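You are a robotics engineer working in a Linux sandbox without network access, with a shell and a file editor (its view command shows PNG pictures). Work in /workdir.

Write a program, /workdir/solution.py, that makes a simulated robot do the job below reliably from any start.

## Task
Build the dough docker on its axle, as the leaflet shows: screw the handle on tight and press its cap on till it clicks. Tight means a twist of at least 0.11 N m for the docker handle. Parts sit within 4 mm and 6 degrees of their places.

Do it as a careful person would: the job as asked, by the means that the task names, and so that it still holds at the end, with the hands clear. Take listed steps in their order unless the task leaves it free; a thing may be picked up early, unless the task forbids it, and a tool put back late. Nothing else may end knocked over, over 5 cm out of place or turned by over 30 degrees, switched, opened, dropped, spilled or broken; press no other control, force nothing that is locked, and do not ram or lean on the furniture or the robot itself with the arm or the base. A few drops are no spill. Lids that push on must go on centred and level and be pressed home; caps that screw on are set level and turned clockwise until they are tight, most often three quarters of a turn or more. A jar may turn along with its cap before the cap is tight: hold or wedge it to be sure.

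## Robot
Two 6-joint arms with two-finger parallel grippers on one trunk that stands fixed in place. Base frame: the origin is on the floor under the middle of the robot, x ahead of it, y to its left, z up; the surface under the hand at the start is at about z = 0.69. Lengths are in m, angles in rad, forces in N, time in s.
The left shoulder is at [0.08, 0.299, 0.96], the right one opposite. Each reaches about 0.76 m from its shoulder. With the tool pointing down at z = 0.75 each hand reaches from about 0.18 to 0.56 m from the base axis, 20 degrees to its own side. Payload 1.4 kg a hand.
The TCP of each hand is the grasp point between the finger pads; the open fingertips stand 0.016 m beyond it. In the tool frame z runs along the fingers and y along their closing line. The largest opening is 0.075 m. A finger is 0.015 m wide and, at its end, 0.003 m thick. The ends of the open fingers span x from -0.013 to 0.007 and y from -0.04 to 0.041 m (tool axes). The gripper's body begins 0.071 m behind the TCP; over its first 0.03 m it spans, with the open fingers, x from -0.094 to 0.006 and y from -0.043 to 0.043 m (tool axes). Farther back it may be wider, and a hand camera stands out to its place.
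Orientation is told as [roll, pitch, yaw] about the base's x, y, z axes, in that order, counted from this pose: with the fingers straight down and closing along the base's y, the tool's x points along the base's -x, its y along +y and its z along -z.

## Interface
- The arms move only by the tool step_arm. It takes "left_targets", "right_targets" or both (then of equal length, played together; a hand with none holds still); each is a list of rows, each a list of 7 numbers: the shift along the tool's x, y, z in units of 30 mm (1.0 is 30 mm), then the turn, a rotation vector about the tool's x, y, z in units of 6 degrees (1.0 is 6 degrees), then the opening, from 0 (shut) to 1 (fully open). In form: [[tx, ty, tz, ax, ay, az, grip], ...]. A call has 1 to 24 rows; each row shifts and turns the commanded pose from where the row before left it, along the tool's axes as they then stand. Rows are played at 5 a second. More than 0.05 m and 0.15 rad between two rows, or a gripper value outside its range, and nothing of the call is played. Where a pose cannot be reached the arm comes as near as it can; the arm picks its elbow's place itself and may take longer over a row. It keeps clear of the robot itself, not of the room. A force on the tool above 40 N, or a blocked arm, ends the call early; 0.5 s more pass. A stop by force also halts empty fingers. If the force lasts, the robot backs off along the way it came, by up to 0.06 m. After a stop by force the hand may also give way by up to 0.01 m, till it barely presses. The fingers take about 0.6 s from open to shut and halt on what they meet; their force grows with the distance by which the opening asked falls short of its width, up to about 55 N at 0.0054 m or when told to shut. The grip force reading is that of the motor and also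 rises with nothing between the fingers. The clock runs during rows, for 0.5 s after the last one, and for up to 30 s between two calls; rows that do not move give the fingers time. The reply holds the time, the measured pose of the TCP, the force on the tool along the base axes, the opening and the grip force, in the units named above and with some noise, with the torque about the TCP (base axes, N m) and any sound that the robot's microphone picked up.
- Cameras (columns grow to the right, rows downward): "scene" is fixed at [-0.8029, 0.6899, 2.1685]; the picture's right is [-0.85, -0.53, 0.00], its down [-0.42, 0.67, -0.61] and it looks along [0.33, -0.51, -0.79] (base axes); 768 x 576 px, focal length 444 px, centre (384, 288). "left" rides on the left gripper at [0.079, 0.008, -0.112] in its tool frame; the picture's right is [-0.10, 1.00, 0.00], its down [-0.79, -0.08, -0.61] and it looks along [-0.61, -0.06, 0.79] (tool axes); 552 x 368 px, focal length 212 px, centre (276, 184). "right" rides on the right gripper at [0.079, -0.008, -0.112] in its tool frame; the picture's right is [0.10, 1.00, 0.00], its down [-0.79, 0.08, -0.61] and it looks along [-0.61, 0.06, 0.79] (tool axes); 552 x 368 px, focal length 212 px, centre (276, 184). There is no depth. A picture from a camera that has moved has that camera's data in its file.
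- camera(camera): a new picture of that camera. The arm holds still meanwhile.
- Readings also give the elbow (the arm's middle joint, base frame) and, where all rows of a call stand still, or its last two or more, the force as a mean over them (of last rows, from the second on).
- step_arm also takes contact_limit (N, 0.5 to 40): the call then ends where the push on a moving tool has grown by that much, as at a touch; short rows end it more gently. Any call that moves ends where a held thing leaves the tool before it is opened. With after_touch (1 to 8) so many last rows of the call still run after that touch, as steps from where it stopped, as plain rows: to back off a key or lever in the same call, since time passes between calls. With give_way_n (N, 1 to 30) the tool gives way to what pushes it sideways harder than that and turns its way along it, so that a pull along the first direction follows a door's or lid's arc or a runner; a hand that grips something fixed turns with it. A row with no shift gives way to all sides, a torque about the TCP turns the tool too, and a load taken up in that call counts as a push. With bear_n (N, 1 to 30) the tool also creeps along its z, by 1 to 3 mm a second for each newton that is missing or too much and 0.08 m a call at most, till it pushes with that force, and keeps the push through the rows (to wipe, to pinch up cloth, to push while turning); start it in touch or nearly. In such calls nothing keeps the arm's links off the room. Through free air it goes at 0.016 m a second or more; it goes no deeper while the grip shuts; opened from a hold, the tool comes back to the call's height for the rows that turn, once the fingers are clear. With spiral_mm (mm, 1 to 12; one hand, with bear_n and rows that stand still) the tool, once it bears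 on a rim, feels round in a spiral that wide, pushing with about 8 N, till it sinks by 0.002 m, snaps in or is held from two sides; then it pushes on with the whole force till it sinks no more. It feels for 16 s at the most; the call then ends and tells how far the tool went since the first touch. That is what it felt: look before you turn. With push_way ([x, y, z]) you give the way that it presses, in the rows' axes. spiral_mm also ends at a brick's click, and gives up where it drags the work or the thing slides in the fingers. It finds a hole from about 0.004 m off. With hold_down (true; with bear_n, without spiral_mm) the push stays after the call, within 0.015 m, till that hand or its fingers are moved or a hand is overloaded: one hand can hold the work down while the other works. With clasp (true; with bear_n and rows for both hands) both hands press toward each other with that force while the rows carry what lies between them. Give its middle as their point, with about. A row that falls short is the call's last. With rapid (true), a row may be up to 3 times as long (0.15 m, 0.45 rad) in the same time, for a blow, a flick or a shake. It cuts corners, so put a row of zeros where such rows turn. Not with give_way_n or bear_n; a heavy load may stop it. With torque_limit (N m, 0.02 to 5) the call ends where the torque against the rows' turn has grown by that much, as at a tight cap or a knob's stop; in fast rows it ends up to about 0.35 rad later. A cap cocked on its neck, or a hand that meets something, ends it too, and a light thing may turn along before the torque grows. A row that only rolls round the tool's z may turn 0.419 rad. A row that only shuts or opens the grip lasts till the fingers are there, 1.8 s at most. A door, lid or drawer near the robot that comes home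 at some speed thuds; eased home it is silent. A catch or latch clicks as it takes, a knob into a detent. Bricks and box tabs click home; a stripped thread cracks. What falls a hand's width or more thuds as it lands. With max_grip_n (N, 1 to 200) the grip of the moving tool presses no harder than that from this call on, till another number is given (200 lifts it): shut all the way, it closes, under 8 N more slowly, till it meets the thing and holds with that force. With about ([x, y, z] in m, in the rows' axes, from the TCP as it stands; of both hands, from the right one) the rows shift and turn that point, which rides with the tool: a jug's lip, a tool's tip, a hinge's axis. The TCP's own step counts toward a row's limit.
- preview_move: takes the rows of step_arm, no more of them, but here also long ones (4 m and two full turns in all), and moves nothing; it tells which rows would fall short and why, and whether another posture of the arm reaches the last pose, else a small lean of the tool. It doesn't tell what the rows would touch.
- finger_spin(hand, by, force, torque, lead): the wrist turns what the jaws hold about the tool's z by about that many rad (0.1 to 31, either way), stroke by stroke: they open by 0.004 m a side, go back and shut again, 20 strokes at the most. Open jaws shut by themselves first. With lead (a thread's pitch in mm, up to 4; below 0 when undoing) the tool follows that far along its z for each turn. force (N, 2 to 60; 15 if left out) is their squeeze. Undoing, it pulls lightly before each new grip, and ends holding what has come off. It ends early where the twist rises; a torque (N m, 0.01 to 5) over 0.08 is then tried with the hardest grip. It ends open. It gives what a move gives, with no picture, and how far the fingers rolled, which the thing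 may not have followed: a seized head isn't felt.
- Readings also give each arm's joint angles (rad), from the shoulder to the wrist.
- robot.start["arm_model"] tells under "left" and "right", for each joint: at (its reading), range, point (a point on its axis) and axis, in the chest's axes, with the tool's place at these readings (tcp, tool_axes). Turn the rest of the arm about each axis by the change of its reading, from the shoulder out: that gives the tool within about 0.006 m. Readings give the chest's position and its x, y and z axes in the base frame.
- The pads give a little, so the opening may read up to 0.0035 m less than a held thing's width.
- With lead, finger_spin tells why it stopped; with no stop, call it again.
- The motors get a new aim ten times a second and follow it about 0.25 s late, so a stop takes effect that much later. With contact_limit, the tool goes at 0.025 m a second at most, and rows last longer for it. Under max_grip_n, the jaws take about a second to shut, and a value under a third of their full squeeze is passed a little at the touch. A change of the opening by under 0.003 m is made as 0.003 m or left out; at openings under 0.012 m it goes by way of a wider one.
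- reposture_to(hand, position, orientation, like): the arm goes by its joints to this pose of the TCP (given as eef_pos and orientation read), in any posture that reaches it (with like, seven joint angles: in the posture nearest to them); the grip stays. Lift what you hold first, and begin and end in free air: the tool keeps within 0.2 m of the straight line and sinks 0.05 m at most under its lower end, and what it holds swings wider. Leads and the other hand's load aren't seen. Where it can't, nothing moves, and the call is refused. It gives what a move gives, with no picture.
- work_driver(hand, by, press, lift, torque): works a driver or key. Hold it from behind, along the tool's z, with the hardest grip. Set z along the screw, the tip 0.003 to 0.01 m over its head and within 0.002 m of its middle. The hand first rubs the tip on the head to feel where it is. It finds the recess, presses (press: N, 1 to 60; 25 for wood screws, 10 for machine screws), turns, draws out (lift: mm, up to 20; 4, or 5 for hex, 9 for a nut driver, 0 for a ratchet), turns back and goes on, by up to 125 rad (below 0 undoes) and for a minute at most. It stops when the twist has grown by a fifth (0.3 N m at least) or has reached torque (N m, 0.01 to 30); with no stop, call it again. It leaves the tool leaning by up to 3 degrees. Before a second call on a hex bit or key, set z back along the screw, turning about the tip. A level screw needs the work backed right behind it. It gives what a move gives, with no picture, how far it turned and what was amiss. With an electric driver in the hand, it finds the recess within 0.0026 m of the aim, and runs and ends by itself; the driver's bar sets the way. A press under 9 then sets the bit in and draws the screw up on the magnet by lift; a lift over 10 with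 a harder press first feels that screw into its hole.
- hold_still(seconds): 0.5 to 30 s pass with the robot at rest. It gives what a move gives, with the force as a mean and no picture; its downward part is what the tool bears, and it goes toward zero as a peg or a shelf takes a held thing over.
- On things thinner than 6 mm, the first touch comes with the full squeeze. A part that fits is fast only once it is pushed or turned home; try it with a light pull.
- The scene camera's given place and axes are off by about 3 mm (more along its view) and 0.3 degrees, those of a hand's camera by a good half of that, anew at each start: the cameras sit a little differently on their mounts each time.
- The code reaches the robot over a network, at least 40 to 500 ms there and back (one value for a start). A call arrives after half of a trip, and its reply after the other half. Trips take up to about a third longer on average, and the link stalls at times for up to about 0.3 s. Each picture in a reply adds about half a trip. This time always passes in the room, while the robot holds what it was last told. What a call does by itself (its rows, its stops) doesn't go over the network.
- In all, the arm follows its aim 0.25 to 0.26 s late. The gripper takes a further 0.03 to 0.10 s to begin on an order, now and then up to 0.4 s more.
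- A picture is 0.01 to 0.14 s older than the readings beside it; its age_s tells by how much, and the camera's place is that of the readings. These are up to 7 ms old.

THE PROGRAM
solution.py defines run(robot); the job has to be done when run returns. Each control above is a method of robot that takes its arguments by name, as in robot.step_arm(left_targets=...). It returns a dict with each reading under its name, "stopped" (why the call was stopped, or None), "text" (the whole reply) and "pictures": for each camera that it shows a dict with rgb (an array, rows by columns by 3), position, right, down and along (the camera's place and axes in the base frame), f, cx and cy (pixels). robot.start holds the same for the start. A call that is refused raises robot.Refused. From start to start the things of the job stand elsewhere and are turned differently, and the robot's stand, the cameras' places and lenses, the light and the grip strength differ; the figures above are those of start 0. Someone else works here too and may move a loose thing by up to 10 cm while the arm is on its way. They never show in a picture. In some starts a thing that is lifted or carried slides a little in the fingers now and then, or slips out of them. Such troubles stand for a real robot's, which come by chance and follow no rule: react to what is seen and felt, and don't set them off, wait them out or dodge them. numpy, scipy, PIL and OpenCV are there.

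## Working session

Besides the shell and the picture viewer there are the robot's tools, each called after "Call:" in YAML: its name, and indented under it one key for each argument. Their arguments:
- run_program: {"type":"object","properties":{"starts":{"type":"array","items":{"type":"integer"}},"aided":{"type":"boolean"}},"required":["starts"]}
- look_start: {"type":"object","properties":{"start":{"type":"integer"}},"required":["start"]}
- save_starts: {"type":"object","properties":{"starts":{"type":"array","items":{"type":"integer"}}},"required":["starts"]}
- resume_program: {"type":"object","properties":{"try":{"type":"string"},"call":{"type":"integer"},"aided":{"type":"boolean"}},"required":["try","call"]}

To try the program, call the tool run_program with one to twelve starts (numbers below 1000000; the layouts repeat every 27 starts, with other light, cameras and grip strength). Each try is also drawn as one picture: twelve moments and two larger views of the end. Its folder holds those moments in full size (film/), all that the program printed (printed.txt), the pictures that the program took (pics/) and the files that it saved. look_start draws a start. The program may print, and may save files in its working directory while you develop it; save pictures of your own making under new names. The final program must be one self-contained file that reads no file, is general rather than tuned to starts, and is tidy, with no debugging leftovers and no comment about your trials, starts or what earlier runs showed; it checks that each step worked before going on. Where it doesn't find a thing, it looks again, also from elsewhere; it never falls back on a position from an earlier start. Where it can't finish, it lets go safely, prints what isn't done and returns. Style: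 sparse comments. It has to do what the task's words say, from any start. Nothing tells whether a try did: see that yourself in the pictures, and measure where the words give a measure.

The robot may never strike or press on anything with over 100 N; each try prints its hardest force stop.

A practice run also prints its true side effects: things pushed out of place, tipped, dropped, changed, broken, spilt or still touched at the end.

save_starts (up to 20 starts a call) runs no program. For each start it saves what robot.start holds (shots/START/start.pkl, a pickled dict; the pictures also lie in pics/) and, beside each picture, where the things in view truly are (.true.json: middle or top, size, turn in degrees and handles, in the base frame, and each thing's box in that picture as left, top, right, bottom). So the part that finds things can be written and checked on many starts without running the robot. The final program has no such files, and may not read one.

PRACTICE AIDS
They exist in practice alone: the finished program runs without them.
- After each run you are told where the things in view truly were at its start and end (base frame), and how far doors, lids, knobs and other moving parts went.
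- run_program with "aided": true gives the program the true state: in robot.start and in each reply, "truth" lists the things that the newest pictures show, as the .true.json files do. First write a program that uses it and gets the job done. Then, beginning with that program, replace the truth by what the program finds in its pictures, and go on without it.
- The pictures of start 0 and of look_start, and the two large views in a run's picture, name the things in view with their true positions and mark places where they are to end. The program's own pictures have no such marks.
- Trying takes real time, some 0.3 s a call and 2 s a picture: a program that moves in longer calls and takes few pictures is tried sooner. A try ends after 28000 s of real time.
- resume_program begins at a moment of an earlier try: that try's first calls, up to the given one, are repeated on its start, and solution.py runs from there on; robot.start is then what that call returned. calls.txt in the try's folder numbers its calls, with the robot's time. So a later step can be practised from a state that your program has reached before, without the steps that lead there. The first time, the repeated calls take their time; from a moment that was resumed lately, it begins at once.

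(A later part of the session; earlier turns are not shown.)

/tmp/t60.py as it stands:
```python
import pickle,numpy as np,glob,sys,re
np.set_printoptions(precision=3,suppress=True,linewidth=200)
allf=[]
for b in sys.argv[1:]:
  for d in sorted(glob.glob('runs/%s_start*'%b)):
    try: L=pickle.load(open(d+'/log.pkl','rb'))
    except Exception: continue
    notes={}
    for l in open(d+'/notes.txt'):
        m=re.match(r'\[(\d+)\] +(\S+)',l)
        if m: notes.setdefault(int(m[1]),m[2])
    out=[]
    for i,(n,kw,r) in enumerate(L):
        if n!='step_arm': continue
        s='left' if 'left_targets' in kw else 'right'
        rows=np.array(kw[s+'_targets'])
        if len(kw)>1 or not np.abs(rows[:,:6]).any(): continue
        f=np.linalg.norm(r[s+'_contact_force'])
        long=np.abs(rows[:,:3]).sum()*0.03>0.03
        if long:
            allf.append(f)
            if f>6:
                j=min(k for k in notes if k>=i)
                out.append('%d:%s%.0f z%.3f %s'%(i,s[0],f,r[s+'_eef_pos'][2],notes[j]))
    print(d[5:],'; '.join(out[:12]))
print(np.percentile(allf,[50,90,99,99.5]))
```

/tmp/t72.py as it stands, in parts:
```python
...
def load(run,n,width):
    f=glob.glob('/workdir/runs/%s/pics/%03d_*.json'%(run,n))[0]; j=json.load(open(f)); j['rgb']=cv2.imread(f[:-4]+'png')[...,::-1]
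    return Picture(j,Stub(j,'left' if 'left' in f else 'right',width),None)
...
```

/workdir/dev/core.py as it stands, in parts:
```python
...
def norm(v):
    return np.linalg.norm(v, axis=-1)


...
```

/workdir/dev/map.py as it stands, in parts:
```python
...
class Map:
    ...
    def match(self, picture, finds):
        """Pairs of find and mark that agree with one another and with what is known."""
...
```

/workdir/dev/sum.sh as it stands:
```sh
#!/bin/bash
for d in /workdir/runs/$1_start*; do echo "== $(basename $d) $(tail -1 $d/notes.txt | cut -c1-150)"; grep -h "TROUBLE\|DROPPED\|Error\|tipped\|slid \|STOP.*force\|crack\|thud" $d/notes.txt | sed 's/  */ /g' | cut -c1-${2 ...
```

Call:
run_program:
  starts: [1004,1031,1019,1022,1023,1016,1025,1011]
  aided: true

```text
start 1004: the program ran to its end; ended at 2235 s after 909 calls; force stops 0; side effects: none; picture: runs/040_start1004/film.png
truly, at the start (base frame, m): end flange middle [0.304, 0.175, 0.706], turned -90.0 degrees; pin wheel middle [0.564, 0.284, 0.706], turned 18.0 degrees; spacer ring middle [0.519, 0.03, 0.706], turned -56.0 degrees; pin wheel middle [0.553, 0.4, 0.706], turned -122.0 degrees; spacer ring middle [0.509, -0.04, 0.706], turned -22.0 degrees; pin wheel middle [0.406, 0.462, 0.706], turned -53.0 degrees; spacer ring middle [0.524, -0.11, 0.706], turned 12.0 degrees; pin wheel middle [0.424, 0.236, 0.706], turned 5.0 degrees; spacer ring middle [0.373, 0.028, 0.706], turned 30.0 degrees; pin wheel middle [0.356, 0.367, 0.706], turned -155.0 degrees; spacer ring middle [0.429, -0.05, 0.706], turned 80.0 degrees; pin wheel middle [0.463, 0.552, 0.706], turned -168.0 degrees; spacer ring middle [0.444, -0.12, 0.706], turned 114.0 degrees; pin wheel middle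 [0.316, 0.253, 0.706], turned 74.0 degrees; end flange middle [0.304, 0.095, 0.706], turned 148.0 degrees; docker handle middle [0.484, -0.185, 0.737], turned -90.0 degrees
truly, at the end (base frame, m): end flange middle [0.409, 0.14, 0.779], turned -83.0 degrees; pin wheel middle [0.409, 0.14, 0.822], turned -27.0 degrees; pin wheel middle [0.409, 0.14, 0.839], turned 179.0 degrees; pin wheel middle [0.409, 0.14, 0.856], turned -112.0 degrees; pin wheel middle [0.408, 0.14, 0.788], turned 54.0 degrees; pin wheel middle [0.409, 0.14, 0.872], turned 152.0 degrees; pin wheel middle [0.409, 0.14, 0.889], turned 121.0 degrees; pin wheel middle [0.409, 0.14, 0.805], turned 46.0 degrees; end flange middle [0.409, 0.14, 0.898], turned 153.0 degrees; docker handle middle [0.409, 0.14, 0.942], turned 20.0 degrees; handle cap middle [0.409, 0.14, 0.975], turned 73.0 degrees; docker axle middle [0.409, 0.14, 0.81], turned -90.0 degrees; floured tray middle [0.515, -0.529, 0.707], turned -88.0 degrees

start 1031: the program ran to its end; ended at 1698 s after 819 calls; force stops 0; side effects: none; picture: runs/040_start1031/film.png
truly, at the start (base frame, m): end flange middle [0.304, 0.175, 0.706], turned -90.0 degrees; pin wheel middle [0.564, 0.284, 0.706], turned 18.0 degrees; spacer ring middle [0.519, 0.03, 0.706], turned -56.0 degrees; pin wheel middle [0.553, 0.4, 0.706], turned -122.0 degrees; spacer ring middle [0.509, -0.04, 0.706], turned -22.0 degrees; pin wheel middle [0.406, 0.462, 0.706], turned -53.0 degrees; spacer ring middle [0.524, -0.11, 0.706], turned 12.0 degrees; pin wheel middle [0.424, 0.236, 0.706], turned 5.0 degrees; spacer ring middle [0.373, 0.028, 0.706], turned 30.0 degrees; pin wheel middle [0.356, 0.367, 0.706], turned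 -155.0 degrees; spacer ring middle [0.429, -0.05, 0.706], turned 80.0 degrees; pin wheel middle [0.463, 0.552, 0.706], turned -168.0 degrees; spacer ring middle [0.444, -0.12, 0.706], turned 114.0 degrees; pin wheel middle [0.316, 0.253, 0.706], turned 74.0 degrees; end flange middle [0.304, 0.095, 0.706], turned 148.0 degrees; docker handle middle [0.484, -0.185, 0.737], turned -90.0 degrees
truly, at the end (base frame, m): end flange middle [0.409, 0.14, 0.779], turned -82.0 degrees; pin wheel middle [0.409, 0.14, 0.822], turned -36.0 degrees; pin wheel middle [0.409, 0.14, 0.856], turned 179.0 degrees; pin wheel middle [0.409, 0.14, 0.872], turned -121.0 degrees; pin wheel middle [0.409, 0.14, 0.788], turned 50.0 degrees; pin wheel middle [0.409, 0.14, 0.839], turned 150.0 degrees; pin wheel middle [0.409, 0.14, 0.889], turned 117.0 degrees; pin wheel middle [0.409, 0.14, 0.805], turned 62.0 degrees; end flange middle [0.409, 0.14, 0.898], turned 153.0 degrees; docker handle middle [0.409, 0.14, 0.942], turned 18.0 degrees; handle cap middle [0.409, 0.14, 0.975], turned -2.0 degrees; docker axle middle [0.409, 0.14, 0.81], turned -91.0 degrees; floured tray middle [0.515, -0.529, 0.707], turned -88.0 degrees

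start 1019: the program ran to its end; ended at 1884 s after 895 calls; force stops 0; side effects: none; picture: runs/040_start1019/film.png
truly, at the start (base frame, m): end flange middle [0.304, 0.175, 0.706], turned -90.0 degrees; pin wheel middle [0.376, 0.24, 0.706], turned 0.0 degrees; spacer ring middle [0.519, 0.03, 0.706], turned -56.0 degrees; pin wheel middle [0.588, 0.433, 0.706], turned 20.0 degrees; spacer ring middle [0.509, -0.04, 0.706], turned -22.0 degrees; pin wheel middle [0.585, 0.514, 0.706], turned 170.0 degrees; spacer ring middle [0.524, -0.11, 0.706], turned 12.0 degrees; pin wheel middle [0.236, 0.251, 0.706], turned -90.0 degrees; spacer ring middle [0.396, 0.034, 0.706], turned -153.0 degrees; pin wheel middle [0.398, 0.377, 0.706], turned 166.0 degrees; spacer ring middle [0.429, -0.05, 0.706], turned 80.0 degrees; pin wheel middle [0.357, 0.54, 0.706], turned 56.0 degrees; spacer ring middle [0.444, -0.12, 0.706], turned 114.0 degrees; pin wheel middle [0.282, 0.376, 0.706], turned -42.0 degrees; end flange middle [0.304, 0.095, 0.706], turned 148.0 degrees; docker handle middle [0.484, -0.185, 0.737], turned -90.0 degrees
truly, at the end (base frame, m): end flange middle [0.409, 0.14, 0.779], turned -82.0 degrees; pin wheel middle [0.409, 0.14, 0.788], turned -31.0 degrees; pin wheel middle [0.409, 0.14, 0.822], turned -31.0 degrees; pin wheel middle [0.408, 0.14, 0.839], turned 94.0 degrees; pin wheel middle [0.409, 0.14, 0.872], turned -90.0 degrees; pin wheel middle [0.409, 0.14, 0.805], turned 117.0 degrees; pin wheel middle [0.409, 0.14, 0.856], turned -60.0 degrees; pin wheel middle [0.409, 0.139, 0.889], turned 0.0 degrees; end flange middle [0.409, 0.139, 0.898], turned 152.0 degrees; docker handle middle [0.409, 0.14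, 0.942], turned 20.0 degrees; handle cap middle [0.409, 0.14, 0.975], turned -125.0 degrees; floured tray middle [0.496, -0.528, 0.707], turned -90.0 degrees; docker axle middle [0.409, 0.14, 0.81], turned -90.0 degrees

start 1022: the program ran to its end; ended at 1970 s after 967 calls; force stops 0; side effects: none; picture: runs/040_start1022/film.png
truly, at the start (base frame, m): end flange middle [0.354, 0.175, 0.706], turned -90.0 degrees; pin wheel middle [0.579, 0.345, 0.706], turned 74.0 degrees; spacer ring middle [0.569, 0.03, 0.706], turned -56.0 degrees; pin wheel middle [0.594, 0.533, 0.706], turned -114.0 degrees; spacer ring middle [0.559, -0.04, 0.706], turned -22.0 degrees; pin wheel middle [0.558, 0.228, 0.706], turned 175.0 degrees; spacer ring middle [0.574, -0.11, 0.706], turned 12.0 degrees; pin wheel middle [0.487, 0.556, 0.706], turned 96.0 degrees; spacer ring middle [0.489, 0.025, 0.706], turned 46.0 degrees; pin wheel middle [0.484, 0.365, 0.706], turned 63.0 degrees; spacer ring middle [0.479, -0.05, 0.706], turned 80.0 degrees; pin wheel middle [0.377, 0.506, 0.706], turned -34.0 degrees; spacer ring middle [0.494, -0.12, 0.706], turned 114.0 degrees; pin wheel middle [0.345, 0.397, 0.706], turned 51.0 degrees; end flange middle [0.354, 0.095, 0.706], turned 148.0 degrees; docker handle middle [0.534, -0.185, 0.737], turned -90.0 degrees
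truly, at the end (base frame, m): end flange middle [0.459, 0.14, 0.779], turned -118.0 degrees; pin wheel middle [0.459, 0.14, 0.822], turned 31.0 degrees; pin wheel middle [0.459, 0.14, 0.839], turned -176.0 degrees; pin wheel middle [0.459, 0.14, 0.788], turned 152.0 degrees; pin wheel middle [0.459, 0.14, 0.872], turned 3.0 degrees; pin wheel middle [0.459, 0.14, 0.805], turned 2.0 degrees; pin wheel middle [0.459, 0.14, 0.856], turned -116.0 degrees; pin wheel middle [0.459, 0.14, 0.889], turned 6.0 degrees; end flange middle [0.459, 0.14, 0.898], turned 139.0 degrees; docker handle middle [0.459, 0.14, 0.942], turned 23.0 degrees; handle cap middle [0.459, 0.14, 0.975], turned -51.0 degrees; docker axle middle [0.459, 0.14, 0.81], turned -91.0 degrees

start 1023: the program ran to its end; ended at 1648 s after 772 calls; force stops 0; side effects: none; picture: runs/040_start1023/film.png
truly, at the start (base frame, m): end flange middle [0.304, 0.175, 0.706], turned -90.0 degrees; pin wheel middle [0.541, 0.352, 0.706], turned -27.0 degrees; spacer ring middle [0.519, 0.03, 0.706], turned -56.0 degrees; pin wheel middle [0.292, 0.399, 0.706], turned 59.0 degrees; spacer ring middle [0.509, -0.04, 0.706], turned -22.0 degrees; pin wheel middle [0.55, 0.505, 0.706], turned 166.0 degrees; spacer ring middle [0.524, -0.11, 0.706], turned 12.0 degrees; pin wheel middle [0.43, 0.251, 0.706], turned 177.0 degrees; spacer ring middle [0.405, 0.005, 0.706], turned 101.0 degrees; pin wheel middle [0.434, 0.365, 0.706], turned 63.0 degrees; spacer ring middle [0.429, -0.05, 0.706], turned 80.0 degrees; pin wheel middle [0.382, 0.484, 0.706], turned 101.0 degrees; spacer ring middle [0.444, -0.12, 0.706], turned 114.0 degrees; pin wheel middle [0.331, 0.297, 0.706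], turned 64.0 degrees; end flange middle [0.304, 0.095, 0.706], turned 148.0 degrees; docker handle middle [0.484, -0.185, 0.737], turned -90.0 degrees
truly, at the end (base frame, m): end flange middle [0.409, 0.14, 0.779], turned -84.0 degrees; pin wheel middle [0.409, 0.139, 0.822], turned -93.0 degrees; pin wheel middle [0.409, 0.139, 0.889], turned 88.0 degrees; pin wheel middle [0.409, 0.14, 0.872], turned 89.0 degrees; pin wheel middle [0.409, 0.14, 0.788], turned 151.0 degrees; pin wheel middle [0.409, 0.139, 0.856], turned 2.0 degrees; pin wheel middle [0.409, 0.14, 0.839], turned 32.0 degrees; pin wheel middle [0.409, 0.14, 0.805], turned 115.0 degrees; end flange middle [0.408, 0.139, 0.898], turned 143.0 degrees; docker handle middle [0.409, 0.14, 0.942], turned 21.0 degrees; handle cap middle [0.409, 0.14, 0.975], turned 92.0 degrees; floured tray middle [0.505, -0.508, 0.707], turned -87.0 degrees; docker axle middle [0.409, 0.14, 0.81], turned -90.0 degrees

start 1016: the program ran to its end; ended at 1822 s after 873 calls; force stops 0; side effects: none; picture: runs/040_start1016/film.png
truly, at the start (base frame, m): end flange middle [0.354, 0.125, 0.706], turned -90.0 degrees; pin wheel middle [0.604, 0.193, 0.706], turned 45.0 degrees; spacer ring middle [0.569, -0.02, 0.706], turned -56.0 degrees; pin wheel middle [0.585, 0.333, 0.706], turned -59.0 degrees; spacer ring middle [0.559, -0.09, 0.706], turned -22.0 degrees; pin wheel middle [0.481, 0.404, 0.706], turned 92.0 degrees; spacer ring middle [0.574, -0.16, 0.706], turned 12.0 degrees; pin wheel middle [0.486, 0.187, 0.706], turned -177.0 degrees; spacer ring middle [0.53, 0.088, 0.706], turned -18.0 degrees; pin wheel middle [0.484, 0.315, 0.706], turned 63.0 degrees; spacer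 ring middle [0.479, -0.1, 0.706], turned 80.0 degrees; pin wheel middle [0.365, 0.403, 0.706], turned -44.0 degrees; spacer ring middle [0.494, -0.17, 0.706], turned 114.0 degrees; pin wheel middle [0.299, 0.22, 0.706], turned -75.0 degrees; end flange middle [0.354, 0.045, 0.706], turned 148.0 degrees; docker handle middle [0.534, -0.235, 0.737], turned -90.0 degrees
truly, at the end (base frame, m): end flange middle [0.459, 0.09, 0.779], turned -104.0 degrees; pin wheel middle [0.459, 0.09, 0.805], turned 4.0 degrees; pin wheel middle [0.459, 0.09, 0.839], turned -119.0 degrees; pin wheel middle [0.459, 0.091, 0.872], turned 30.0 degrees; pin wheel middle [0.459, 0.09, 0.788], turned -176.0 degrees; pin wheel middle [0.459, 0.09, 0.822], turned 32.0 degrees; pin wheel middle [0.459, 0.091, 0.889], turned -123.0 degrees; pin wheel middle [0.459, 0.09, 0.856], turned -90.0 degrees; end flange middle [0.459, 0.091, 0.898], turned 141.0 degrees; docker handle middle [0.459, 0.09, 0.942], turned 20.0 degrees; handle cap middle [0.459, 0.09, 0.975], turned 36.0 degrees

start 1025: the program ran to its end; ended at 1993 s after 834 calls; force stops 1, the hardest at 40 N; side effects: none; picture: runs/040_start1025/film.png
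truly, at the start (base frame, m): end flange middle [0.354, 0.175, 0.706], turned -90.0 degrees; pin wheel middle [0.48, 0.265, 0.706], turned 8.0 degrees; spacer ring middle [0.569, 0.03, 0.706], turned -56.0 degrees; pin wheel middle [0.34, 0.251, 0.706], turned -40.0 degrees; spacer ring middle [0.559, -0.04, 0.706], turned -22.0 degrees; pin wheel middle [0.591, 0.225, 0.706], turned 94.0 degrees; spacer ring middle [0.574, -0.11, 0.706], turned 12.0 degrees; pin wheel middle [0.521, 0.55, 0.706], turned 168.0 degrees; spacer ring middle [0.512, 0.128, 0.706], turned -82.0 degrees; pin wheel middle [0.507, 0.36, 0.706], turned 129.0 degrees; spacer ring middle [0.479, -0.05, 0.706], turned 80.0 degrees; pin wheel middle [0.632, 0.515, 0.706], turned -178.0 degrees; spacer ring middle [0.494, -0.12, 0.706], turned 114.0 degrees; pin wheel middle [0.373, 0.425, 0.706], turned -53.0 degrees; end flange middle [0.354, 0.095, 0.706], turned 148.0 degrees; docker handle middle [0.534, -0.185, 0.737], turned -90.0 degrees
truly, at the end (base frame, m): end flange middle [0.459, 0.14, 0.779], turned -115.0 degrees; pin wheel middle [0.459, 0.14, 0.788], turned -29.0 degrees; pin wheel middle [0.459, 0.14, 0.822], turned -124.0 degrees; pin wheel middle [0.459, 0.14, 0.805], turned 59.0 degrees; pin wheel middle [0.459, 0.14, 0.889], turned 88.0 degrees; pin wheel middle [0.459, 0.14, 0.839], turned 87.0 degrees; pin wheel middle [0.459, 0.14, 0.872], turned 118.0 degrees; pin wheel middle [0.459, 0.14, 0.856], turned -120.0 degrees; end flange middle [0.459, 0.14, 0.898], turned 136.0 degrees; docker handle middle [0.459, 0.14, 0.942], turned 23.0 degrees; handle cap middle [0.459, 0.14, 0.975], turned -1.0 degrees; docker axle middle [0.459, 0.14, 0.81], turned -90.0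 degrees; floured tray middle [0.553, -0.503, 0.707], turned -88.0 degrees

start 1011: the program ran to its end; ended at 2228 s after 1108 calls; force stops 0; side effects: none; picture: runs/040_start1011/film.png
truly, at the start (base frame, m): end flange middle [0.254, 0.225, 0.706], turned -90.0 degrees; pin wheel middle [0.481, 0.341, 0.706], turned -160.0 degrees; spacer ring middle [0.469, 0.08, 0.706], turned -56.0 degrees; pin wheel middle [0.246, 0.465, 0.706], turned -57.0 degrees; spacer ring middle [0.459, 0.01, 0.706], turned -22.0 degrees; pin wheel middle [0.513, 0.531, 0.706], turned 25.0 degrees; spacer ring middle [0.474, -0.06, 0.706], turned 12.0 degrees; pin wheel middle [0.523, 0.443, 0.706], turned 174.0 degrees; spacer ring middle [0.397, 0.068, 0.706], turned -27.0 degrees; pin wheel middle [0.349, 0.428, 0.706], turned -21.0 degrees; spacer ring middle [0.379, 0.0, 0.706], turned 80.0 degrees; pin wheel middle [0.339, 0.547, 0.706], turned 73.0 degrees; spacer ring middle [0.394, -0.07, 0.706], turned 114.0 degrees; pin wheel middle [0.2, 0.344, 0.706], turned -20.0 degrees; end flange middle [0.254, 0.145, 0.706], turned 148.0 degrees; docker handle middle [0.434, -0.135, 0.737], turned -90.0 degrees
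truly, at the end (base frame, m): end flange middle [0.359, 0.19, 0.779], turned -110.0 degrees; pin wheel middle [0.359, 0.19, 0.788], turned 149.0 degrees; pin wheel middle [0.359, 0.19, 0.872], turned -88.0 degrees; pin wheel middle [0.359, 0.19, 0.856], turned -61.0 degrees; pin wheel middle [0.359, 0.19, 0.822], turned 131.0 degrees; pin wheel middle [0.359, 0.19, 0.805], turned -78.0 degrees; pin wheel middle [0.359, 0.19, 0.839], turned 3.0 degrees; pin wheel middle [0.359, 0.19, 0.889], turned -122.0 degrees; end flange middle [0.359, 0.19, 0.898], turned 170.0 degrees; docker handle middle [0.359, 0.19, 0.942], turned 25.0 degrees; handle cap middle [0.359, 0.19, 0.975], turned 98.0 degrees; floured tray middle [0.449, -0.464, 0.707], turned -90.0 degrees; docker axle middle [0.359, 0.19, 0.81], turned -90.0 degrees; long wooden board middle [0.359, 0.19, 0.718], turned -90.0 degrees
```

```bash
cd /workdir; dev/sum.sh 040 170 14; python3 /tmp/t60.py 040 | tail -40; grep -H JUMP runs/040_start*/notes.txt | sed 's/  */ /g' | cut -c10-260
```

```text
== 040_start1004 [909] END []
[144] TROUBLE the spacer slipped out of the fingers
[642] TROUBLE the flange slipped out of the fingers
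[857] TROUBLE the cap is not where it was
== 040_start1011 [1108] END []
[668] slid TRUE wheel d=[158.2 2.7 0.5] yaw -25.0 tilt 0
[685] slid TRUE wheel d=[139.9 3. 0.5] yaw -28.0 tilt 0
[706] slid TRUE wheel d=[28.2 19.9 0.5] yaw -62.0 tilt 0
[838] slid TRUE wheel d=[18.2 9. 0.5] yaw -23.0 tilt 0
== 040_start1016 [873] END []
[58] slid TRUE ring d=[ 3.5 6.6 -0. ] yaw -41.0 tilt 0
[234] TROUBLE the spacer is not where it was
== 040_start1019 [895] END []
[126] TEXT step_arm heard: thud | stopped in row 9 (left hand): the held thing left the tool; the commanded pose is now the measured one
[126] TROUBLE the spacer slipped out of the fingers
[301] TEXT step_arm heard: thud | stopped in row 13 (left hand): the held thing left the tool; the commanded pose is now the measured one
[301] TROUBLE the wheel slipped out of the fingers
[444] slid TRUE wheel d=[ 5.9 -9.6 0.5] yaw -96.0 tilt 0
[607] slid TRUE wheel d=[11.5 -5.7 0.5] yaw -14.0 tilt 0
[629] TEXT step_arm heard: thud | stopped in row 15 (left hand): the held thing left the tool; the commanded pose is now the measured one
[629] TROUBLE the wheel slipped out of the fingers
[847] slid TRUE flange d=[ 74.6 -103.7 -71. ] yaw -85.0 tilt 0
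== 040_start1022 [967] END []
[394] TEXT step_arm heard: thud | stopped in row 16 (left hand): the held thing left the tool; the commanded pose is now the measured one
[394] TROUBLE the wheel slipped out of the fingers
== 040_start1023 [772] END []
[227] TROUBLE the wheel is not where it was
== 040_start1025 [834] END []
[72] slid TRUE ring d=[ 2.2 9. -0. ] yaw -88.0 tilt 0
[447] STOP step_arm stopped in row 1 (right hand): the force on the tool passed its limit at 40 N (the readings are from after the stop); the commanded pose is now the me
== 040_start1031 [819] END []
[780] slid TRUE flange d=[ 60.8 115.7 -71. ] yaw -84.0 tilt 0
040_start1004 392:l7 z0.727 land; 490:l7 z0.727 land
040_start1011 
040_start1016 
040_start1019 480:r6 z0.732 land
040_start1022 903:r6 z0.726 land
040_start1023 
040_start1025 288:l6 z0.720 land
040_start1031 226:l6 z0.726 land
[1.742 3.121 4.612 5.405]
start1004/notes.txt:[43] JUMP [-2.461 1.4337 -5.3817] [0.0095 0.0235 0.001 ] ['spacer', 'wheel', 'wheel', 'flange'] [ 1.2219 6.5953 2.2784 12.1136 2.6624 9.4467 1.3493 7.511 ]
start1011/notes.txt:[58] JUMP [2.7874 1.2979 5.4112] [ 0.0075 -0.0047 -0.0009] ['wheel', 'wheel', 'flange', 'wheel'] [ 1.8871 -4.8034 2.9792 -4.8273 3.2672 -7.3483 1.594 -4.6489]
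start1023/notes.txt:[44] JUMP [-5.737 2.6344 -2.8595] [ 0.0064 0.0225 -0.0004] ['spacer', 'spacer', 'flange', 'wheel'] [ 2.8292 5.3143 2.5547 4.8339 4.8008 8.4781 1.7942 10.0677]
start1023/notes.txt:[450] JUMP [-2.789 -1.1771 7.846 ] [ 0.0222 -0.0097 -0.0117] ['spacer', 'cap'] [ -0.3766 -2.718 -4.6537 -10.3017]
start1023/notes.txt:[465] JUMP [-1.6405 -1.3838 -3.9342] [-0.0057 0.0085 -0. ] ['cap'] [2.0674 6.3077]
start1023/notes.txt:[475] JUMP [ 4.3372 3.4199 -0.2308] [-0. 0.0017 0.0067] ['spacer', 'flange', 'cap'] [ 2.2388 -5.5891 1.504 -1.2473 -0.9857 0.015 ]
start1025/notes.txt:[343] JUMP [1.8801 0.4752 4.0594] [ 0.0065 -0.0064 -0.0025] ['spacer', 'spacer'] [ 0.8205 -5.8946 0.9166 -5.9377]
```

```bash
cd /workdir; awk -F'[][]' '$2>=425 && $2<=462' runs/040_start1025/notes.txt | sed 's/  */ /g' | cut -c1-330; echo; awk -F'[][]' '$2>=41 && $2<=90 || $2>=838' runs/040_start1004/notes.txt | grep -v "middle" | sed 's/  */ /g' | cut -c1-230 | grep -v "mark [wsf]" | head -120
```

```text
[426] target 0.5683 (np.True_, array([ 1.378 , -0.2729]))
[426] look right 2 2 0.7553
[436] land slant 0.49 drift 0.41 (0.7 -5.2 8.8) (0.7 -0.3 -0.1) 16.3/0,4/1.1/[0.6] 16.1/7,4/0.7/[0.3] 12.3/4,-1/0.7/[-2.0] 7.7/0,-1/-0.8/[-2.2] 7.3/4,-3/1.9/[-2.1] 7.0/10,-3/4.0/[-2.5] 7.0/14,1/4.0/[-2.2] 6.9/20,1/5.7/[-2.5]
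[436] landed [ 0.1138 -1.3457 0.7056] tip 0.6 [-0.5 -0.7 5.7] TRUE ring d=[-2.9 0.2 0.1] yaw 114.0 tilt 0
[437] target 0.7137 (np.True_, array([-0.3448, -0.3998]))
[437] look right 1 1 0.0275
[437] touch 0.6505
[437] seen [ 0.6262 -0.9092 0.1649] -0.6551
[438] shut 0.0238 [ 1.1557 -0.5927 0.0119] [-2.1 -1.4 5.1]
[440] held 0.738 [ 0.3792 -0.1782 -0. ] 0.0 0.2618 w 0.0238 TRUE ring d=[-2.7 0.1 0.9] yaw 113.0 tilt 0
[440] middle right 0.8909
[440] look right 1 1 0.1746
[440] put [ 0.3459 -0.0198 0.706 ] 0.7751 0.02
[443] held 0.9156 [-8.0726 0.7633 0. ] 0.0 0.2618 w 0.0238 TRUE ring d=[-9. -5.6 2.1] yaw -170.0 tilt 1
[443] look right 2 2 0.197
[446] set 13.7/4,0/2.9/[-4.5] 13.5/21,0/6.9/[-0.2]
[447] STOP step_arm stopped in row 1 (right hand): the force on the tool passed its limit at 40 N (the readings are from after the stop); the commanded pose is now the measured one
[447] TEXT step_arm stopped in row 1 (right hand): the force on the tool passed its limit at 40 N (the readings are from after the stop); the commanded pose is now the measured one
[449] solid block 0.5473 [-1.9 -0.1]
[449] target 0.5162 (np.True_, array([-0.5523, 9.9089]))
[449] look right 4 4 3.427
[449] plan spacer [ 0.3464 -0.0212 0.706 ] 0.0203 ('left', -1.3225, 0.38)
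[454] target 0.5749 (np.True_, array([0.7221, 0.1338]))
[454] look left 3 3 0.205
[459] land slant 0.53 drift 0.26 (-3.1 -10.5 22.2) (-1.4 0.2 13.3) 12.4/4,0/1.5/[-4.9] 7.7/11,0/5.3/[-2.7] 7.7/19,0/6.9/[-0.0]
[459] landed [ 0.9544 -0.9141 1.4801] tip 1.1 [-1. -1.1 6.9] TRUE ring d=[-5.2 -3.4 0. ] yaw -172.0 tilt 0
[460] target 0.6594 (np.True_, array([0.2672, 0.2356]))
[460] look left 2 2 0.0184
[460] touch 1.0925
[460] seen [ 2.283 -0.7694 0.4099] 0.3078

[43] target 0.7233 (np.True_, array([1.3493, 7.511 ]))
[43] JUMP [-2.461 1.4337 -5.3817] [0.0095 0.0235 0.001 ] ['spacer', 'wheel', 'wheel', 'flange'] [ 1.2219 6.5953 2.2784 12.1136 2.6624 9.4467 1.3493 7.511 ]
[43] look left 4 4 3.8477
[49] land slant 0.84 drift 0.26 (1.0 -23.4 21.4) (1.1 0.2 13.9) 15.6/0,0/0.6/[-5.0] 10.5/0,0/0.4/[-5.0] 8.6/11,0/2.7/[-1.6] 8.2/18,0/6.7/[-0.1]
[49] landed [2.0545 1.3709 1.5407] tip 0.8 [-1.9 0.6 6.7] TRUE flange d=[-9. -5.6 0.4] yaw -90.0 tilt 0
[50] target 0.4518 (np.True_, array([-1.3851, -1.3705]))
[50] look left 4 4 0.421
[50] touch 1.2973
[50] seen [2.868 1.763 0.6553] 0.1124
[55] land slant 0.91 drift 0.29 (0.7 3.2 0.1) (0.8 -1.3 3.5) (0.8 -0.5 3.4) (0.8 -0.6 3.7) 7.7/5,0/5.0/[-2.6] 7.4/18,0/7.9/[-0.1]
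[55] landed [0.2025 0.8875 0.9232] tip 0.4 [-0.8 -0.1 7.9] TRUE flange d=[-8.8 -5.5 0.5] yaw -90.0 tilt 0
[56] target 0.4517 (np.True_, array([-0.2416, -0.1286]))
[56] look left 4 4 0.1199
[56] touch 0.3796
[56] seen [0.1858 0.8353 0.6393] 0.1894
[57] shut 0.0379 [2.57 1.2096 0.3174] [-1.1 1.4 9.3]
[59] held 0.5323 [-0.2806 -0.9135 -0. ] 0.0 0.2618 w 0.0374 TRUE flange d=[-9.2 -5.6 1.1] yaw -86.0 tilt 0
[59] look left 6 5 1.0183
[62] held 0.6907 [-0.0714 -0.0324 -0. ] 0.0 0.2618 w 0.0374 TRUE flange d=[-7.5 -4.9 2.2] yaw -84.0 tilt 0
[62] solid tip 0.3495 [1.5 0.9]
[62] solid block 0.4086 [0.8 2.6]
[62] look left 7 7 0.544
[64] held 0.7061 [ 0.0523 -0.1487 0. ] 0.0 0.2618 w 0.0374 TRUE flange d=[-7.3 -5.2 2.5] yaw -84.0 tilt 0
[64] solid block 0.4196 [0.7 2.1]
[64] look left 7 7 0.597
[66] hover (0, 0.011) [0.4012 0.1351 0.919 ] TRUE flange d=[ -15.8 -12.9 -118. ] yaw -84.0 tilt 0
[68] gauge (-0.8 -0.8 5.9) (-0.1 -1.0 6.3) (-0.1 -0.5 7.2) 10.7/8,0/3.4/[-0.4] 10.2/20,0/4.4/[0.0]
[68] gauged 1.2309
[71] held 0.7104 [ 0.0426 -0.0019 0. ] 0.0 0.2618 w 0.0373 TRUE flange d=[-7.6 -5.5 2. ] yaw -83.0 tilt 0
[71] solid block 0.4083 [0.4 1.1]
[71] look left 5 5 0.3787
[73] held 0.6924 [-0.0136 -0.0054 -0. ] 0.0 0.2618 w 0.0373 TRUE flange d=[-8.2 -5.2 1.3] yaw -83.0 tilt 0
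[73] solid block 0.4101 [-0.2 0.6]
[73] look left 6 6 0.4628
[75] hover (0, 0) [0.4003 0.135 0.919 ] TRUE flange d=[ -7.7 -6. -119. ] yaw -84.0 tilt 0
[79] mate (1.2 -0.7 7.1) (1.3 -0.7 7.7) (-0.1 -0.7 7.8) 11.2/5,0/0.8/[-1.2] 4.1/5,0/0.2/[-1.8] 0.3/2,0/1.5/[-0.8] -1.2/3,0/1.2/[-0.3]
[80] lower 0.857 [-0.3169 -0.2549 0.6699] [-0.1 0.6 1.4]
[83] stacked flange 0.4641 [ 0.6792 -0.3411] TRUE flange d=[-9.7 -5. 0. ] yaw -82.0 tilt 0
[83] plan wheel [0.4158 0.2307 0.7066] 0.0188 ('left', -1.7299, 0.38)
[86] solid block 0.584 [ 1.2 -1.5]
[86] target 0.5149 (np.True_, array([ 1.2988, -0.9831]))
[86] look left 5 4 1.3709
[839] set 11.8/2,0/3.0/[-4.1] 10.8/17,0/5.3/[-2.4]
[842] solid block 0.6433 [2.3 2.7]
[842] target 0.4321 (np.True_, array([-0.6284, -0.4858]))
[842] look left 1 1 0.0713
[842] plan cap [0.4248 0.2336 0.708 ] 0.0194 ('left', -1.9397, 0.48)
[846] solid block 0.5541 [-2.1 -0. ]
[846] target 0.6636 (np.True_, array([1.3334, 0.5746]))
[846] look left 2 1 0.3794
[856] land slant 0.62 drift 0.59 (2.9 -8.9 8.3) (-0.0 0.3 -1.0) 15.4/0,0/-0.8/[-0.5] 12.5/0,-0/0.7/[-0.8] 9.3/0,-5/1.0/[-1.8] 8.7/0,-1/0.7/[0.2] 8.3/4,-1/4.0/[0.4] 7.7/9,-1/5.9/[0.5] 7.4/14,-1/7.3/[0.1] 7.2/20,-1/7.7/[0.3]
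[856] landed [-0.3013 1.7913 -0.7426] tip -0.4 [0.2 0.5 7.7] TRUE cap d=[-8.7 -2.2 0. ] yaw 29.0 tilt 0
[857] solid block 0.5896 [ 2.5 -1. ]
[857] target 0.6832 (np.False_, array([ 0.7201, -0.8168]))
[857] look left 0 0 
[857] TROUBLE the cap is not where it was
[859] search cap [0.425 0.2334 0.702 ]
[862] solid block 0.4981 [-1.8 -1.1]
[862] new cap [0.4251 0.2334 0.708 ] 0.5955
[862] look left 1 1 0.0
[862] plan cap [0.4251 0.2334 0.708 ] 0.019 ('left', -1.6201, 0.48)
[865] solid block 0.5343 [ 0.2 -0.9]
[865] target 0.7031 (np.True_, array([ 2.3818, -0.4413]))
[865] look left 3 1 1.4115
[876] land slant 0.61 drift 0.61 (2.2 -9.8 10.2) (-1.0 0.6 1.5) 18.5/0,0/1.3/[0.5] 17.1/4,-3/0.7/[-0.1] 13.3/0,4/1.1/[1.7] 10.3/0,4/0.7/[-0.3] 8.6/1,0/1.2/[-1.2] 8.1/5,0/3.5/[-1.2] 7.9/10,0/5.6/[-1.1] 7.5/16,0/6.6/[-1.2] 7.1/20,0/
[876] landed [ 1.178 -0.2022 -0.8017] tip 0.9 [-2.3 1.1 8. ] TRUE cap d=[-6.9 -1.5 -0. ] yaw 29.0 tilt 0
[877] solid block 0.5724 [-1.2 -0.8]
[877] target 0.7476 (np.True_, array([-0.7795, -1.4016]))
[877] look left 1 1 0.311
[877] touch 1.0056
[877] seen [ 3.9385 0.4477 -1.6724] -0.605
[881] land slant 0.67 drift 0.67 (-4.0 1.4 -0.6) (-1.5 -1.4 2.9) (-0.0 0.9 3.8) 7.1/8,0/5.0/[-1.6] 6.6/20,0/6.1/[-0.0]
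[881] landed [ 0.2408 1.9423 -1.4532] tip -0.3 [-1.4 0.6 6.1] TRUE cap d=[-7.2 1.5 0.7] yaw 29.0 tilt 0
[882] solid block 0.5747 [-0.9 -0.7]
[882] target 0.7408 (np.True_, array([-0.1638, -1.9976]))
[882] look left 1 1 0.9169
[882] touch -0.2324
[882] seen [-0.146 1.7052 -0.3272] -0.1787
[883] shut 0.0245 [ 7.1959 -0.4246 -0.9062] [-0.4 0.4 7.3]
[885] held 0.775 [ 5.7733 -5.562 0. ] 0.0 0.2618 w 0.0245 TRUE cap d=[-13.8 -2.7 0.9] yaw 26.0 tilt 0
[885] look left 1 0 
[888] held 0.8094 [-2.2273 5.7552 -0. ] 0.0 0.2618 w 0.0245 TRUE cap d=[-7.3 -2.1 2.2] yaw 74.0 tilt 0
[888] solid mounted 0.3353 [-1.2 1.4]
[888] look left 1 1 1.3
[890] solid mounted 0.383 [0. 0.6]
[890] look left 1 1 0.3
[890] hover (0, 0.0045) [0.403 0.1375 0.9427] TRUE axle d=[-6. -2.5 0. ] yaw -93.0 tilt 0
[892] gauge (0.1 0.1 4.7) 10.6/12,0/2.3/[-0.4] 10.1/19,0/4.6/[0.5]
[892] gauged 1.0854
[895] held 0.8072 [ 0.0062 -0.202 -0. ] 0.0 0.2618 w 0.0245 TRUE cap d=[-6. -2.1 2.2] yaw 74.0 tilt 1
[895] solid mounted 0.331 [0.3 1.5]
[895] look left 1 1 0.6
[897] solid mounted 0.3796 [-0.3 0.2]
[897] look left 1 1 0.25
[899] hover (0, 0) [0.4031 0.1373 0.9428] TRUE axle d=[-5.9 -2.7 0. ] yaw -93.0 tilt 0
[902] mate (1.2 0.9 4.7) (0.6 0.8 4.2) (0.8 0.8 4.7) 2.4/4,0/0.4/[-0.1] 1.6/8,0/1.2/[-0.1] -2.8/1,0/2.2/[0.2]
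[903] TEXT step_arm heard: snap
[904] pushed 1 [0.4063 0.1364 0.9756] [-3. 0.8 2.9]
[908] cap TRUE cap d=[-5.9 -2.7 2. ] yaw 73.0 tilt 0
[909] END []
```

```bash
cd /workdir; cat > /tmp/t74.py <<'EOF'
import pickle,sys,numpy as np,glob
L=pickle.load(open(glob.glob('runs/'+sys.argv[1])[0]+'/log.pkl','rb')); side=sys.argv[2]
for i in range(int(sys.argv[3]),int(sys.argv[4])+1):
    n,kw,r=L[i]
    if n=='camera': print(i,'camera'); continue
    rows=np.array(kw.get(side+'_targets',[[0]*7]))
    print(i,len(rows),'grip %.3f'%rows[-1,6],{k:v for k,v in kw.items() if 'targets' not in k},'pos',r[side+'_eef_pos'],'ori',r[side+'_orientation'],'F',r[side+'_contact_force'],'T',r[side+'_ft_torque'],'w',r[side+'_width'])
EOF
python3 /tmp/t74.py 040_start1025 right 441 449
cat > /tmp/t75.py <<'EOF'
import pickle,sys,numpy as np,glob,re
out=[]
for d in sorted(glob.glob('runs/03[678]_start*')+glob.glob('runs/040_start*')):
    try: L=pickle.load(open(d+'/log.pkl','rb'))
    except Exception: continue
    for l in open(d+'/notes.txt'):
        m=re.match(r'\[(\d+)\] set ',l)
        if m:
            i=int(m[1]); side='left' if 'left_targets' in L[i][1] else 'right'
            a,b=L[i][2],L[i+1][2]
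            out.append((np.linalg.norm(b[side+'_contact_force']),d[5:],i,side,a[side+'_contact_force'],b[side+'_contact_force'],a[side+'_width'],b[side+'_width'],np.round((np.array(b[side+'_eef_pos'])-a[side+'_eef_pos'])*1e3,1)))
print(len(out),np.percentile([o[0] for o in out],[50,90,99]))
for o in sorted(out,key=lambda o:-o[0])[:12]: print(o)
EOF
python3 /tmp/t75.py
```

```text
441 24 grip 0.000 {} pos [0.3481, -0.019, 0.775] ori [0.014, -0.342, 0.768] F [1.5, 0.9, -0.7] T [-0.04, -0.02, -0.04] w 0.0238
442 1 grip 0.000 {} pos [0.3482, -0.0188, 0.7751] ori [0.014, -0.342, 0.77] F [1.2, 1.2, -0.3] T [0.01, -0.01, -0.02] w 0.0238
443 camera
444 13 grip 0.000 {} pos [0.3513, -0.0164, 0.7289] ori [0.012, -0.334, 0.768] F [-1.5, -1.9, 1.2] T [-0.01, 0.02, 0.02] w 0.0238
445 6 grip 0.000 {} pos [0.3486, -0.0199, 0.7222] ori [0.012, -0.314, 0.764] F [-0.8, -0.3, 2.9] T [0.04, -0.01, 0.01] w 0.0238
446 4 grip 0.000 {} pos [0.3483, -0.0198, 0.7219] ori [0.012, -0.312, 0.766] F [-1.6, -0.3, 6.9] T [0.03, -0.03, 0.03] w 0.0238
447 2 grip 0.504 {} pos [0.3476, -0.0201, 0.7204] ori [0.012, -0.309, 0.766] F [-0.6, -0.6, 4.2] T [0.07, 0.11, 0.03] w 0.0378
448 12 grip 0.504 {} pos [0.3475, -0.0235, 0.7743] ori [0.012, -0.304, 0.762] F [0.0, 0.1, -1.0] T [-0.02, -0.01, 0.03] w 0.0378
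449 camera
139 [ 1.91049732  8.45467396 11.37258115]
(np.float64(12.014158314255727), '038_start109', 217, 'right', [-2.0, -2.3, 8.2], [-2.4, -3.3, 11.3], 0.0243, 0.038, array([ 2. , -2.6,  0.4]))
(np.float64(11.641735265844176), '036_start15', 142, 'right', [-1.1, -1.7, 6.8], [-2.8, -1.5, 11.2], 0.0248, 0.0376, array([-1.8,  2.4,  0.2]))
(np.float64(10.933434958877289), '038_start114', 571, 'right', [-1.1, -1.5, 6.6], [-1.6, -3.3, 10.3], 0.0244, 0.0373, array([ 2.5, -2.3,  0.2]))
(np.float64(10.82728036027515), '036_start16', 123, 'right', [-0.8, -1.3, 6.7], [-2.3, -1.3, 10.5], 0.0239, 0.0379, array([-1.3,  1.4, -0.1]))
(np.float64(10.184301645179211), '036_start14', 528, 'right', [0.2, -1.6, 6.2], [-1.6, -3.0, 9.6], 0.0239, 0.0376, array([-0.5, -4.7,  0.5]))
(np.float64(10.002499687578101), '036_start14', 625, 'right', [-0.2, -1.5, 6.4], [-0.1, -2.0, 9.8], 0.0251, 0.0376, array([ 1.7, -2.6,  0.2]))
(np.float64(9.67987603226405), '038_start114', 342, 'right', [-1.3, -1.9, 4.9], [-3.5, -2.4, 8.7], 0.0246, 0.0375, array([-0.8,  1.2, -0.1]))
(np.float64(9.376566535784834), '040_start1011', 82, 'right', [-1.5, -0.4, 4.6], [-2.6, 0.4, 9.0], 0.039, 0.0519, array([-1.6,  0.7, -0.4]))
(np.float64(9.372833082905082), '036_start16', 215, 'right', [0.0, -1.0, 7.2], [-0.3, -2.6, 9.0], 0.0248, 0.0377, array([ 1.8, -1.9,  0.1]))
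(np.float64(9.301075206662938), '038_start109', 597, 'right', [-1.4, -0.9, 6.2], [-2.7, 0.1, 8.9], 0.025, 0.0377, array([-1.3,  1.5, -0.4]))
(np.float64(9.01443287178955), '036_start14', 416, 'right', [-1.1, -0.9, 6.6], [-1.9, -1.4, 8.7], 0.0239, 0.0376, array([-0.5, -4.8,  0.1]))
(np.float64(8.768694315575154), '037_start75', 925, 'right', [-1.1, -1.5, 4.9], [-2.0, -2.0, 8.3], 0.0246, 0.0465, array([-1.5,  1.9,  0. ]))
```

```bash
cd /workdir; grep camera runs/039_start1004/calls.txt | sed -n '14,20p'; sed -n '58,92p' runs/039_start1004/calls.txt | tr '\n' ';'; cat > solution.py <<'EOF'
def run(robot):
    print(robot.start['text'][:1500])
EOF
```

```text
39 119.1 s camera
43 138.3 s camera
47 156.7 s camera
59 187.5 s camera
72 233.7 s camera
82 256.2 s camera
85 263.3 s camera
58 187.1 s step_arm;59 187.5 s camera;60 190.8 s step_arm;61 193.6 s step_arm;62 194.9 s step_arm;63 198.2 s step_arm;64 201.0 s step_arm;65 203.8 s step_arm;66 211.7 s step_arm;67 216.0 s step_arm;68 223.7 s step_arm;69 229.4 s step_arm;70 230.5 s step_arm;71 233.3 s step_arm;72 233.7 s camera;73 237.9 s step_arm;74 242.9 s step_arm;75 244.7 s step_arm;76 246.4 s step_arm;77 248.3 s step_arm;78 250.5 s step_arm;79 252.2 s step_arm;80 253.9 s step_arm;81 255.7 s step_arm;82 256.2 s camera;83 259.6 s step_arm;84 262.9 s step_arm;85 263.3 s camera;86 267.8 s step_arm;87 272.4 s step_arm;88 272.9 s camera;89 279.4 s step_arm;90 279.8 s camera;91 283.9 s step_arm;92 288.6 s step_arm;
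```

Call:
resume_program:
  try: "039_start1004"
  call: 62
  aided: true

```text
start 1004: the program ran to its end; ended at 195 s after 0 calls; force stops 1, the hardest at 40 N; side effects: docker board is still touched; picture: runs/041_start1004/film.png
truly, at the start (base frame, m): end flange middle [0.304, 0.175, 0.706], turned -90.0 degrees; pin wheel middle [0.564, 0.284, 0.706], turned 18.0 degrees; spacer ring middle [0.519, 0.03, 0.706], turned -56.0 degrees; pin wheel middle [0.553, 0.4, 0.706], turned -122.0 degrees; spacer ring middle [0.509, -0.04, 0.706], turned -22.0 degrees; pin wheel middle [0.406, 0.462, 0.706], turned -53.0 degrees; spacer ring middle [0.524, -0.11, 0.706], turned 12.0 degrees; pin wheel middle [0.424, 0.236, 0.706], turned 5.0 degrees; spacer ring middle [0.373, 0.028, 0.706], turned 30.0 degrees; pin wheel middle [0.356, 0.367, 0.706], turned -155.0 degrees; spacer ring middle [0.429, -0.05, 0.706], turned 80.0 degrees; pin wheel middle [0.463, 0.552, 0.706], turned -168.0 degrees; spacer ring middle [0.444, -0.12, 0.706], turned 114.0 degrees; pin wheel middle [0.316, 0.253, 0.706], turned 74.0 degrees; end flange middle [0.304, 0.095, 0.706], turned 148.0 degrees; docker handle middle [0.484, -0.185, 0.737], turned -90.0 degrees
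truly, at the end (base frame, m): end flange middle [0.304, 0.175, 0.706], turned -90.0 degrees; pin wheel middle [0.564, 0.284, 0.706], turned 18.0 degrees; pin wheel middle [0.553, 0.4, 0.706], turned -122.0 degrees; pin wheel middle [0.406, 0.462, 0.706], turned -53.0 degrees; spacer ring middle [0.524, -0.11, 0.706], turned 12.0 degrees; pin wheel middle [0.424, 0.236, 0.706], turned 5.0 degrees; spacer ring middle [0.373, 0.028, 0.706], turned 30.0 degrees; pin wheel middle [0.356, 0.367, 0.706], turned -155.0 degrees; spacer ring middle [0.429, -0.05, 0.706], turned 80.0 degrees; pin wheel middle [0.463, 0.552, 0.706], turned -168.0 degrees; spacer ring middle [0.444, -0.12, 0.706], turned 114.0 degrees; pin wheel middle [0.316, 0.253, 0.706], turned 74.0 degrees; end flange middle [0.304, 0.095, 0.706], turned 148.0 degrees; docker handle middle [0.484, -0.185, 0.737], turned -90.0 degrees; handle cap middle [0.476, 0.165, 0.708], turned 39.0 degrees; long wooden board middle [0.409, 0.14, 0.718], turned -90.0 degrees
clock: 194.9
left_eef_pos: [0.4854, 0.1528, 0.7152]
left_orientation: [0.028, 0.164, -0.609]
left_contact_force: [4.1, -2.3, 3.2]
left_mean force: [3.94, -1.78, 2.69]
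left_ft_torque: [-0.08, 0.06, 0.04]
left_width: 0.047
left_grip_force: 0.2
left_joint angles: [0.379, 1.435, 0.0, 0.579, 1.281, 1.635, -0.229]
left_elbow: [0.3221, 0.1961, 0.9961]
right_eef_pos: [0.3024, -0.4354, 1.0533]
right_orientation: [-0.005, -0.419, -0.501]
right_contact_force: [0.0, -0.5, -0.4]
right_mean force: [-0.32, -0.12, -0.25]
right_ft_torque: [0.02, -0.04, 0.01]
right_width: 0.075
right_grip_force: 0.1
right_joint angles: [-0.506, -0.161, 0.0, 1.689, 1.194, 1.574, -0.005]
right_elbow: [0.0412, -0.2891, 1.221]
left joints allow a turn about the tool's z of: [1.745, -2.269]
chest position: [-0.0, -0.0001, 0.9601]
chest axes: [[1.0, 0.0, 0.0], [0.0, 1.0, 0.0], [0.0, 0.0, 1.0]]
stops so far: 1, the hardest at 40 N
```

Call:
resume_program:
  try: "039_start1004"
  call: 60

```text
start 1004: the program ran to its end; ended at 191 s after 0 calls; force stops 0; side effects: none; picture: runs/042_start1004/film.png
truly, at the start (base frame, m): end flange middle [0.304, 0.175, 0.706], turned -90.0 degrees; pin wheel middle [0.564, 0.284, 0.706], turned 18.0 degrees; spacer ring middle [0.519, 0.03, 0.706], turned -56.0 degrees; pin wheel middle [0.553, 0.4, 0.706], turned -122.0 degrees; spacer ring middle [0.509, -0.04, 0.706], turned -22.0 degrees; pin wheel middle [0.406, 0.462, 0.706], turned -53.0 degrees; spacer ring middle [0.524, -0.11, 0.706], turned 12.0 degrees; pin wheel middle [0.424, 0.236, 0.706], turned 5.0 degrees; spacer ring middle [0.373, 0.028, 0.706], turned 30.0 degrees; pin wheel middle [0.356, 0.367, 0.706], turned -155.0 degrees; spacer ring middle [0.429, -0.05, 0.706], turned 80.0 degrees; pin wheel middle [0.463, 0.552, 0.706], turned -168.0 degrees; spacer ring middle [0.444, -0.12, 0.706], turned 114.0 degrees; pin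 wheel middle [0.316, 0.253, 0.706], turned 74.0 degrees; end flange middle [0.304, 0.095, 0.706], turned 148.0 degrees; docker handle middle [0.484, -0.185, 0.737], turned -90.0 degrees
truly, at the end (base frame, m): end flange middle [0.304, 0.175, 0.706], turned -90.0 degrees; pin wheel middle [0.564, 0.284, 0.706], turned 18.0 degrees; pin wheel middle [0.553, 0.4, 0.706], turned -122.0 degrees; pin wheel middle [0.406, 0.462, 0.706], turned -53.0 degrees; spacer ring middle [0.524, -0.11, 0.706], turned 12.0 degrees; pin wheel middle [0.424, 0.236, 0.706], turned 5.0 degrees; spacer ring middle [0.373, 0.028, 0.706], turned 30.0 degrees; pin wheel middle [0.356, 0.367, 0.706], turned -155.0 degrees; spacer ring middle [0.429, -0.05, 0.706], turned 80.0 degrees; pin wheel middle [0.463, 0.552, 0.706], turned -168.0 degrees; spacer ring middle [0.444, -0.12, 0.706], turned 114.0 degrees; pin wheel middle [0.316, 0.253, 0.706], turned 74.0 degrees; end flange middle [0.304, 0.095, 0.706], turned 148.0 degrees; docker handle middle [0.484, -0.185, 0.737], turned -90.0 degrees; handle cap middle [0.476, 0.165, 0.708], turned 39.0 degrees; docker axle middle [0.409, 0.14, 0.81], turned -90.0 degrees
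clock: 190.8
left_eef_pos: [0.5, 0.1476, 0.7313]
left_orientation: [0.046, 0.099, -0.607]
left_contact_force: [-2.1, 0.3, 0.5]
left_ft_torque: [-0.03, -0.02, -0.03]
left_width: 0.047
left_grip_force: 0.0
left_joint angles: [0.379, 1.393, 0.0, 0.581, 1.255, 1.637, -0.229]
left_elbow: [0.3201, 0.197, 1.0068]
right_eef_pos: [0.3023, -0.4358, 1.0536]
right_orientation: [-0.007, -0.419, -0.501]
right_contact_force: [-0.1, 0.0, 1.0]
right_ft_torque: [0.02, -0.01, -0.03]
right_width: 0.075
right_grip_force: 0.2
right_joint angles: [-0.508, -0.161, 0.0, 1.689, 1.194, 1.576, -0.005]
right_elbow: [0.0409, -0.2892, 1.2211]
left joints allow a turn about the tool's z of: [1.745, -2.269]
chest position: [-0.0, -0.0001, 0.9601]
chest axes: [[1.0, 0.0, 0.0], [0.0, 1.0, 0.0], [0.0, 0.0, 1.0]]
```

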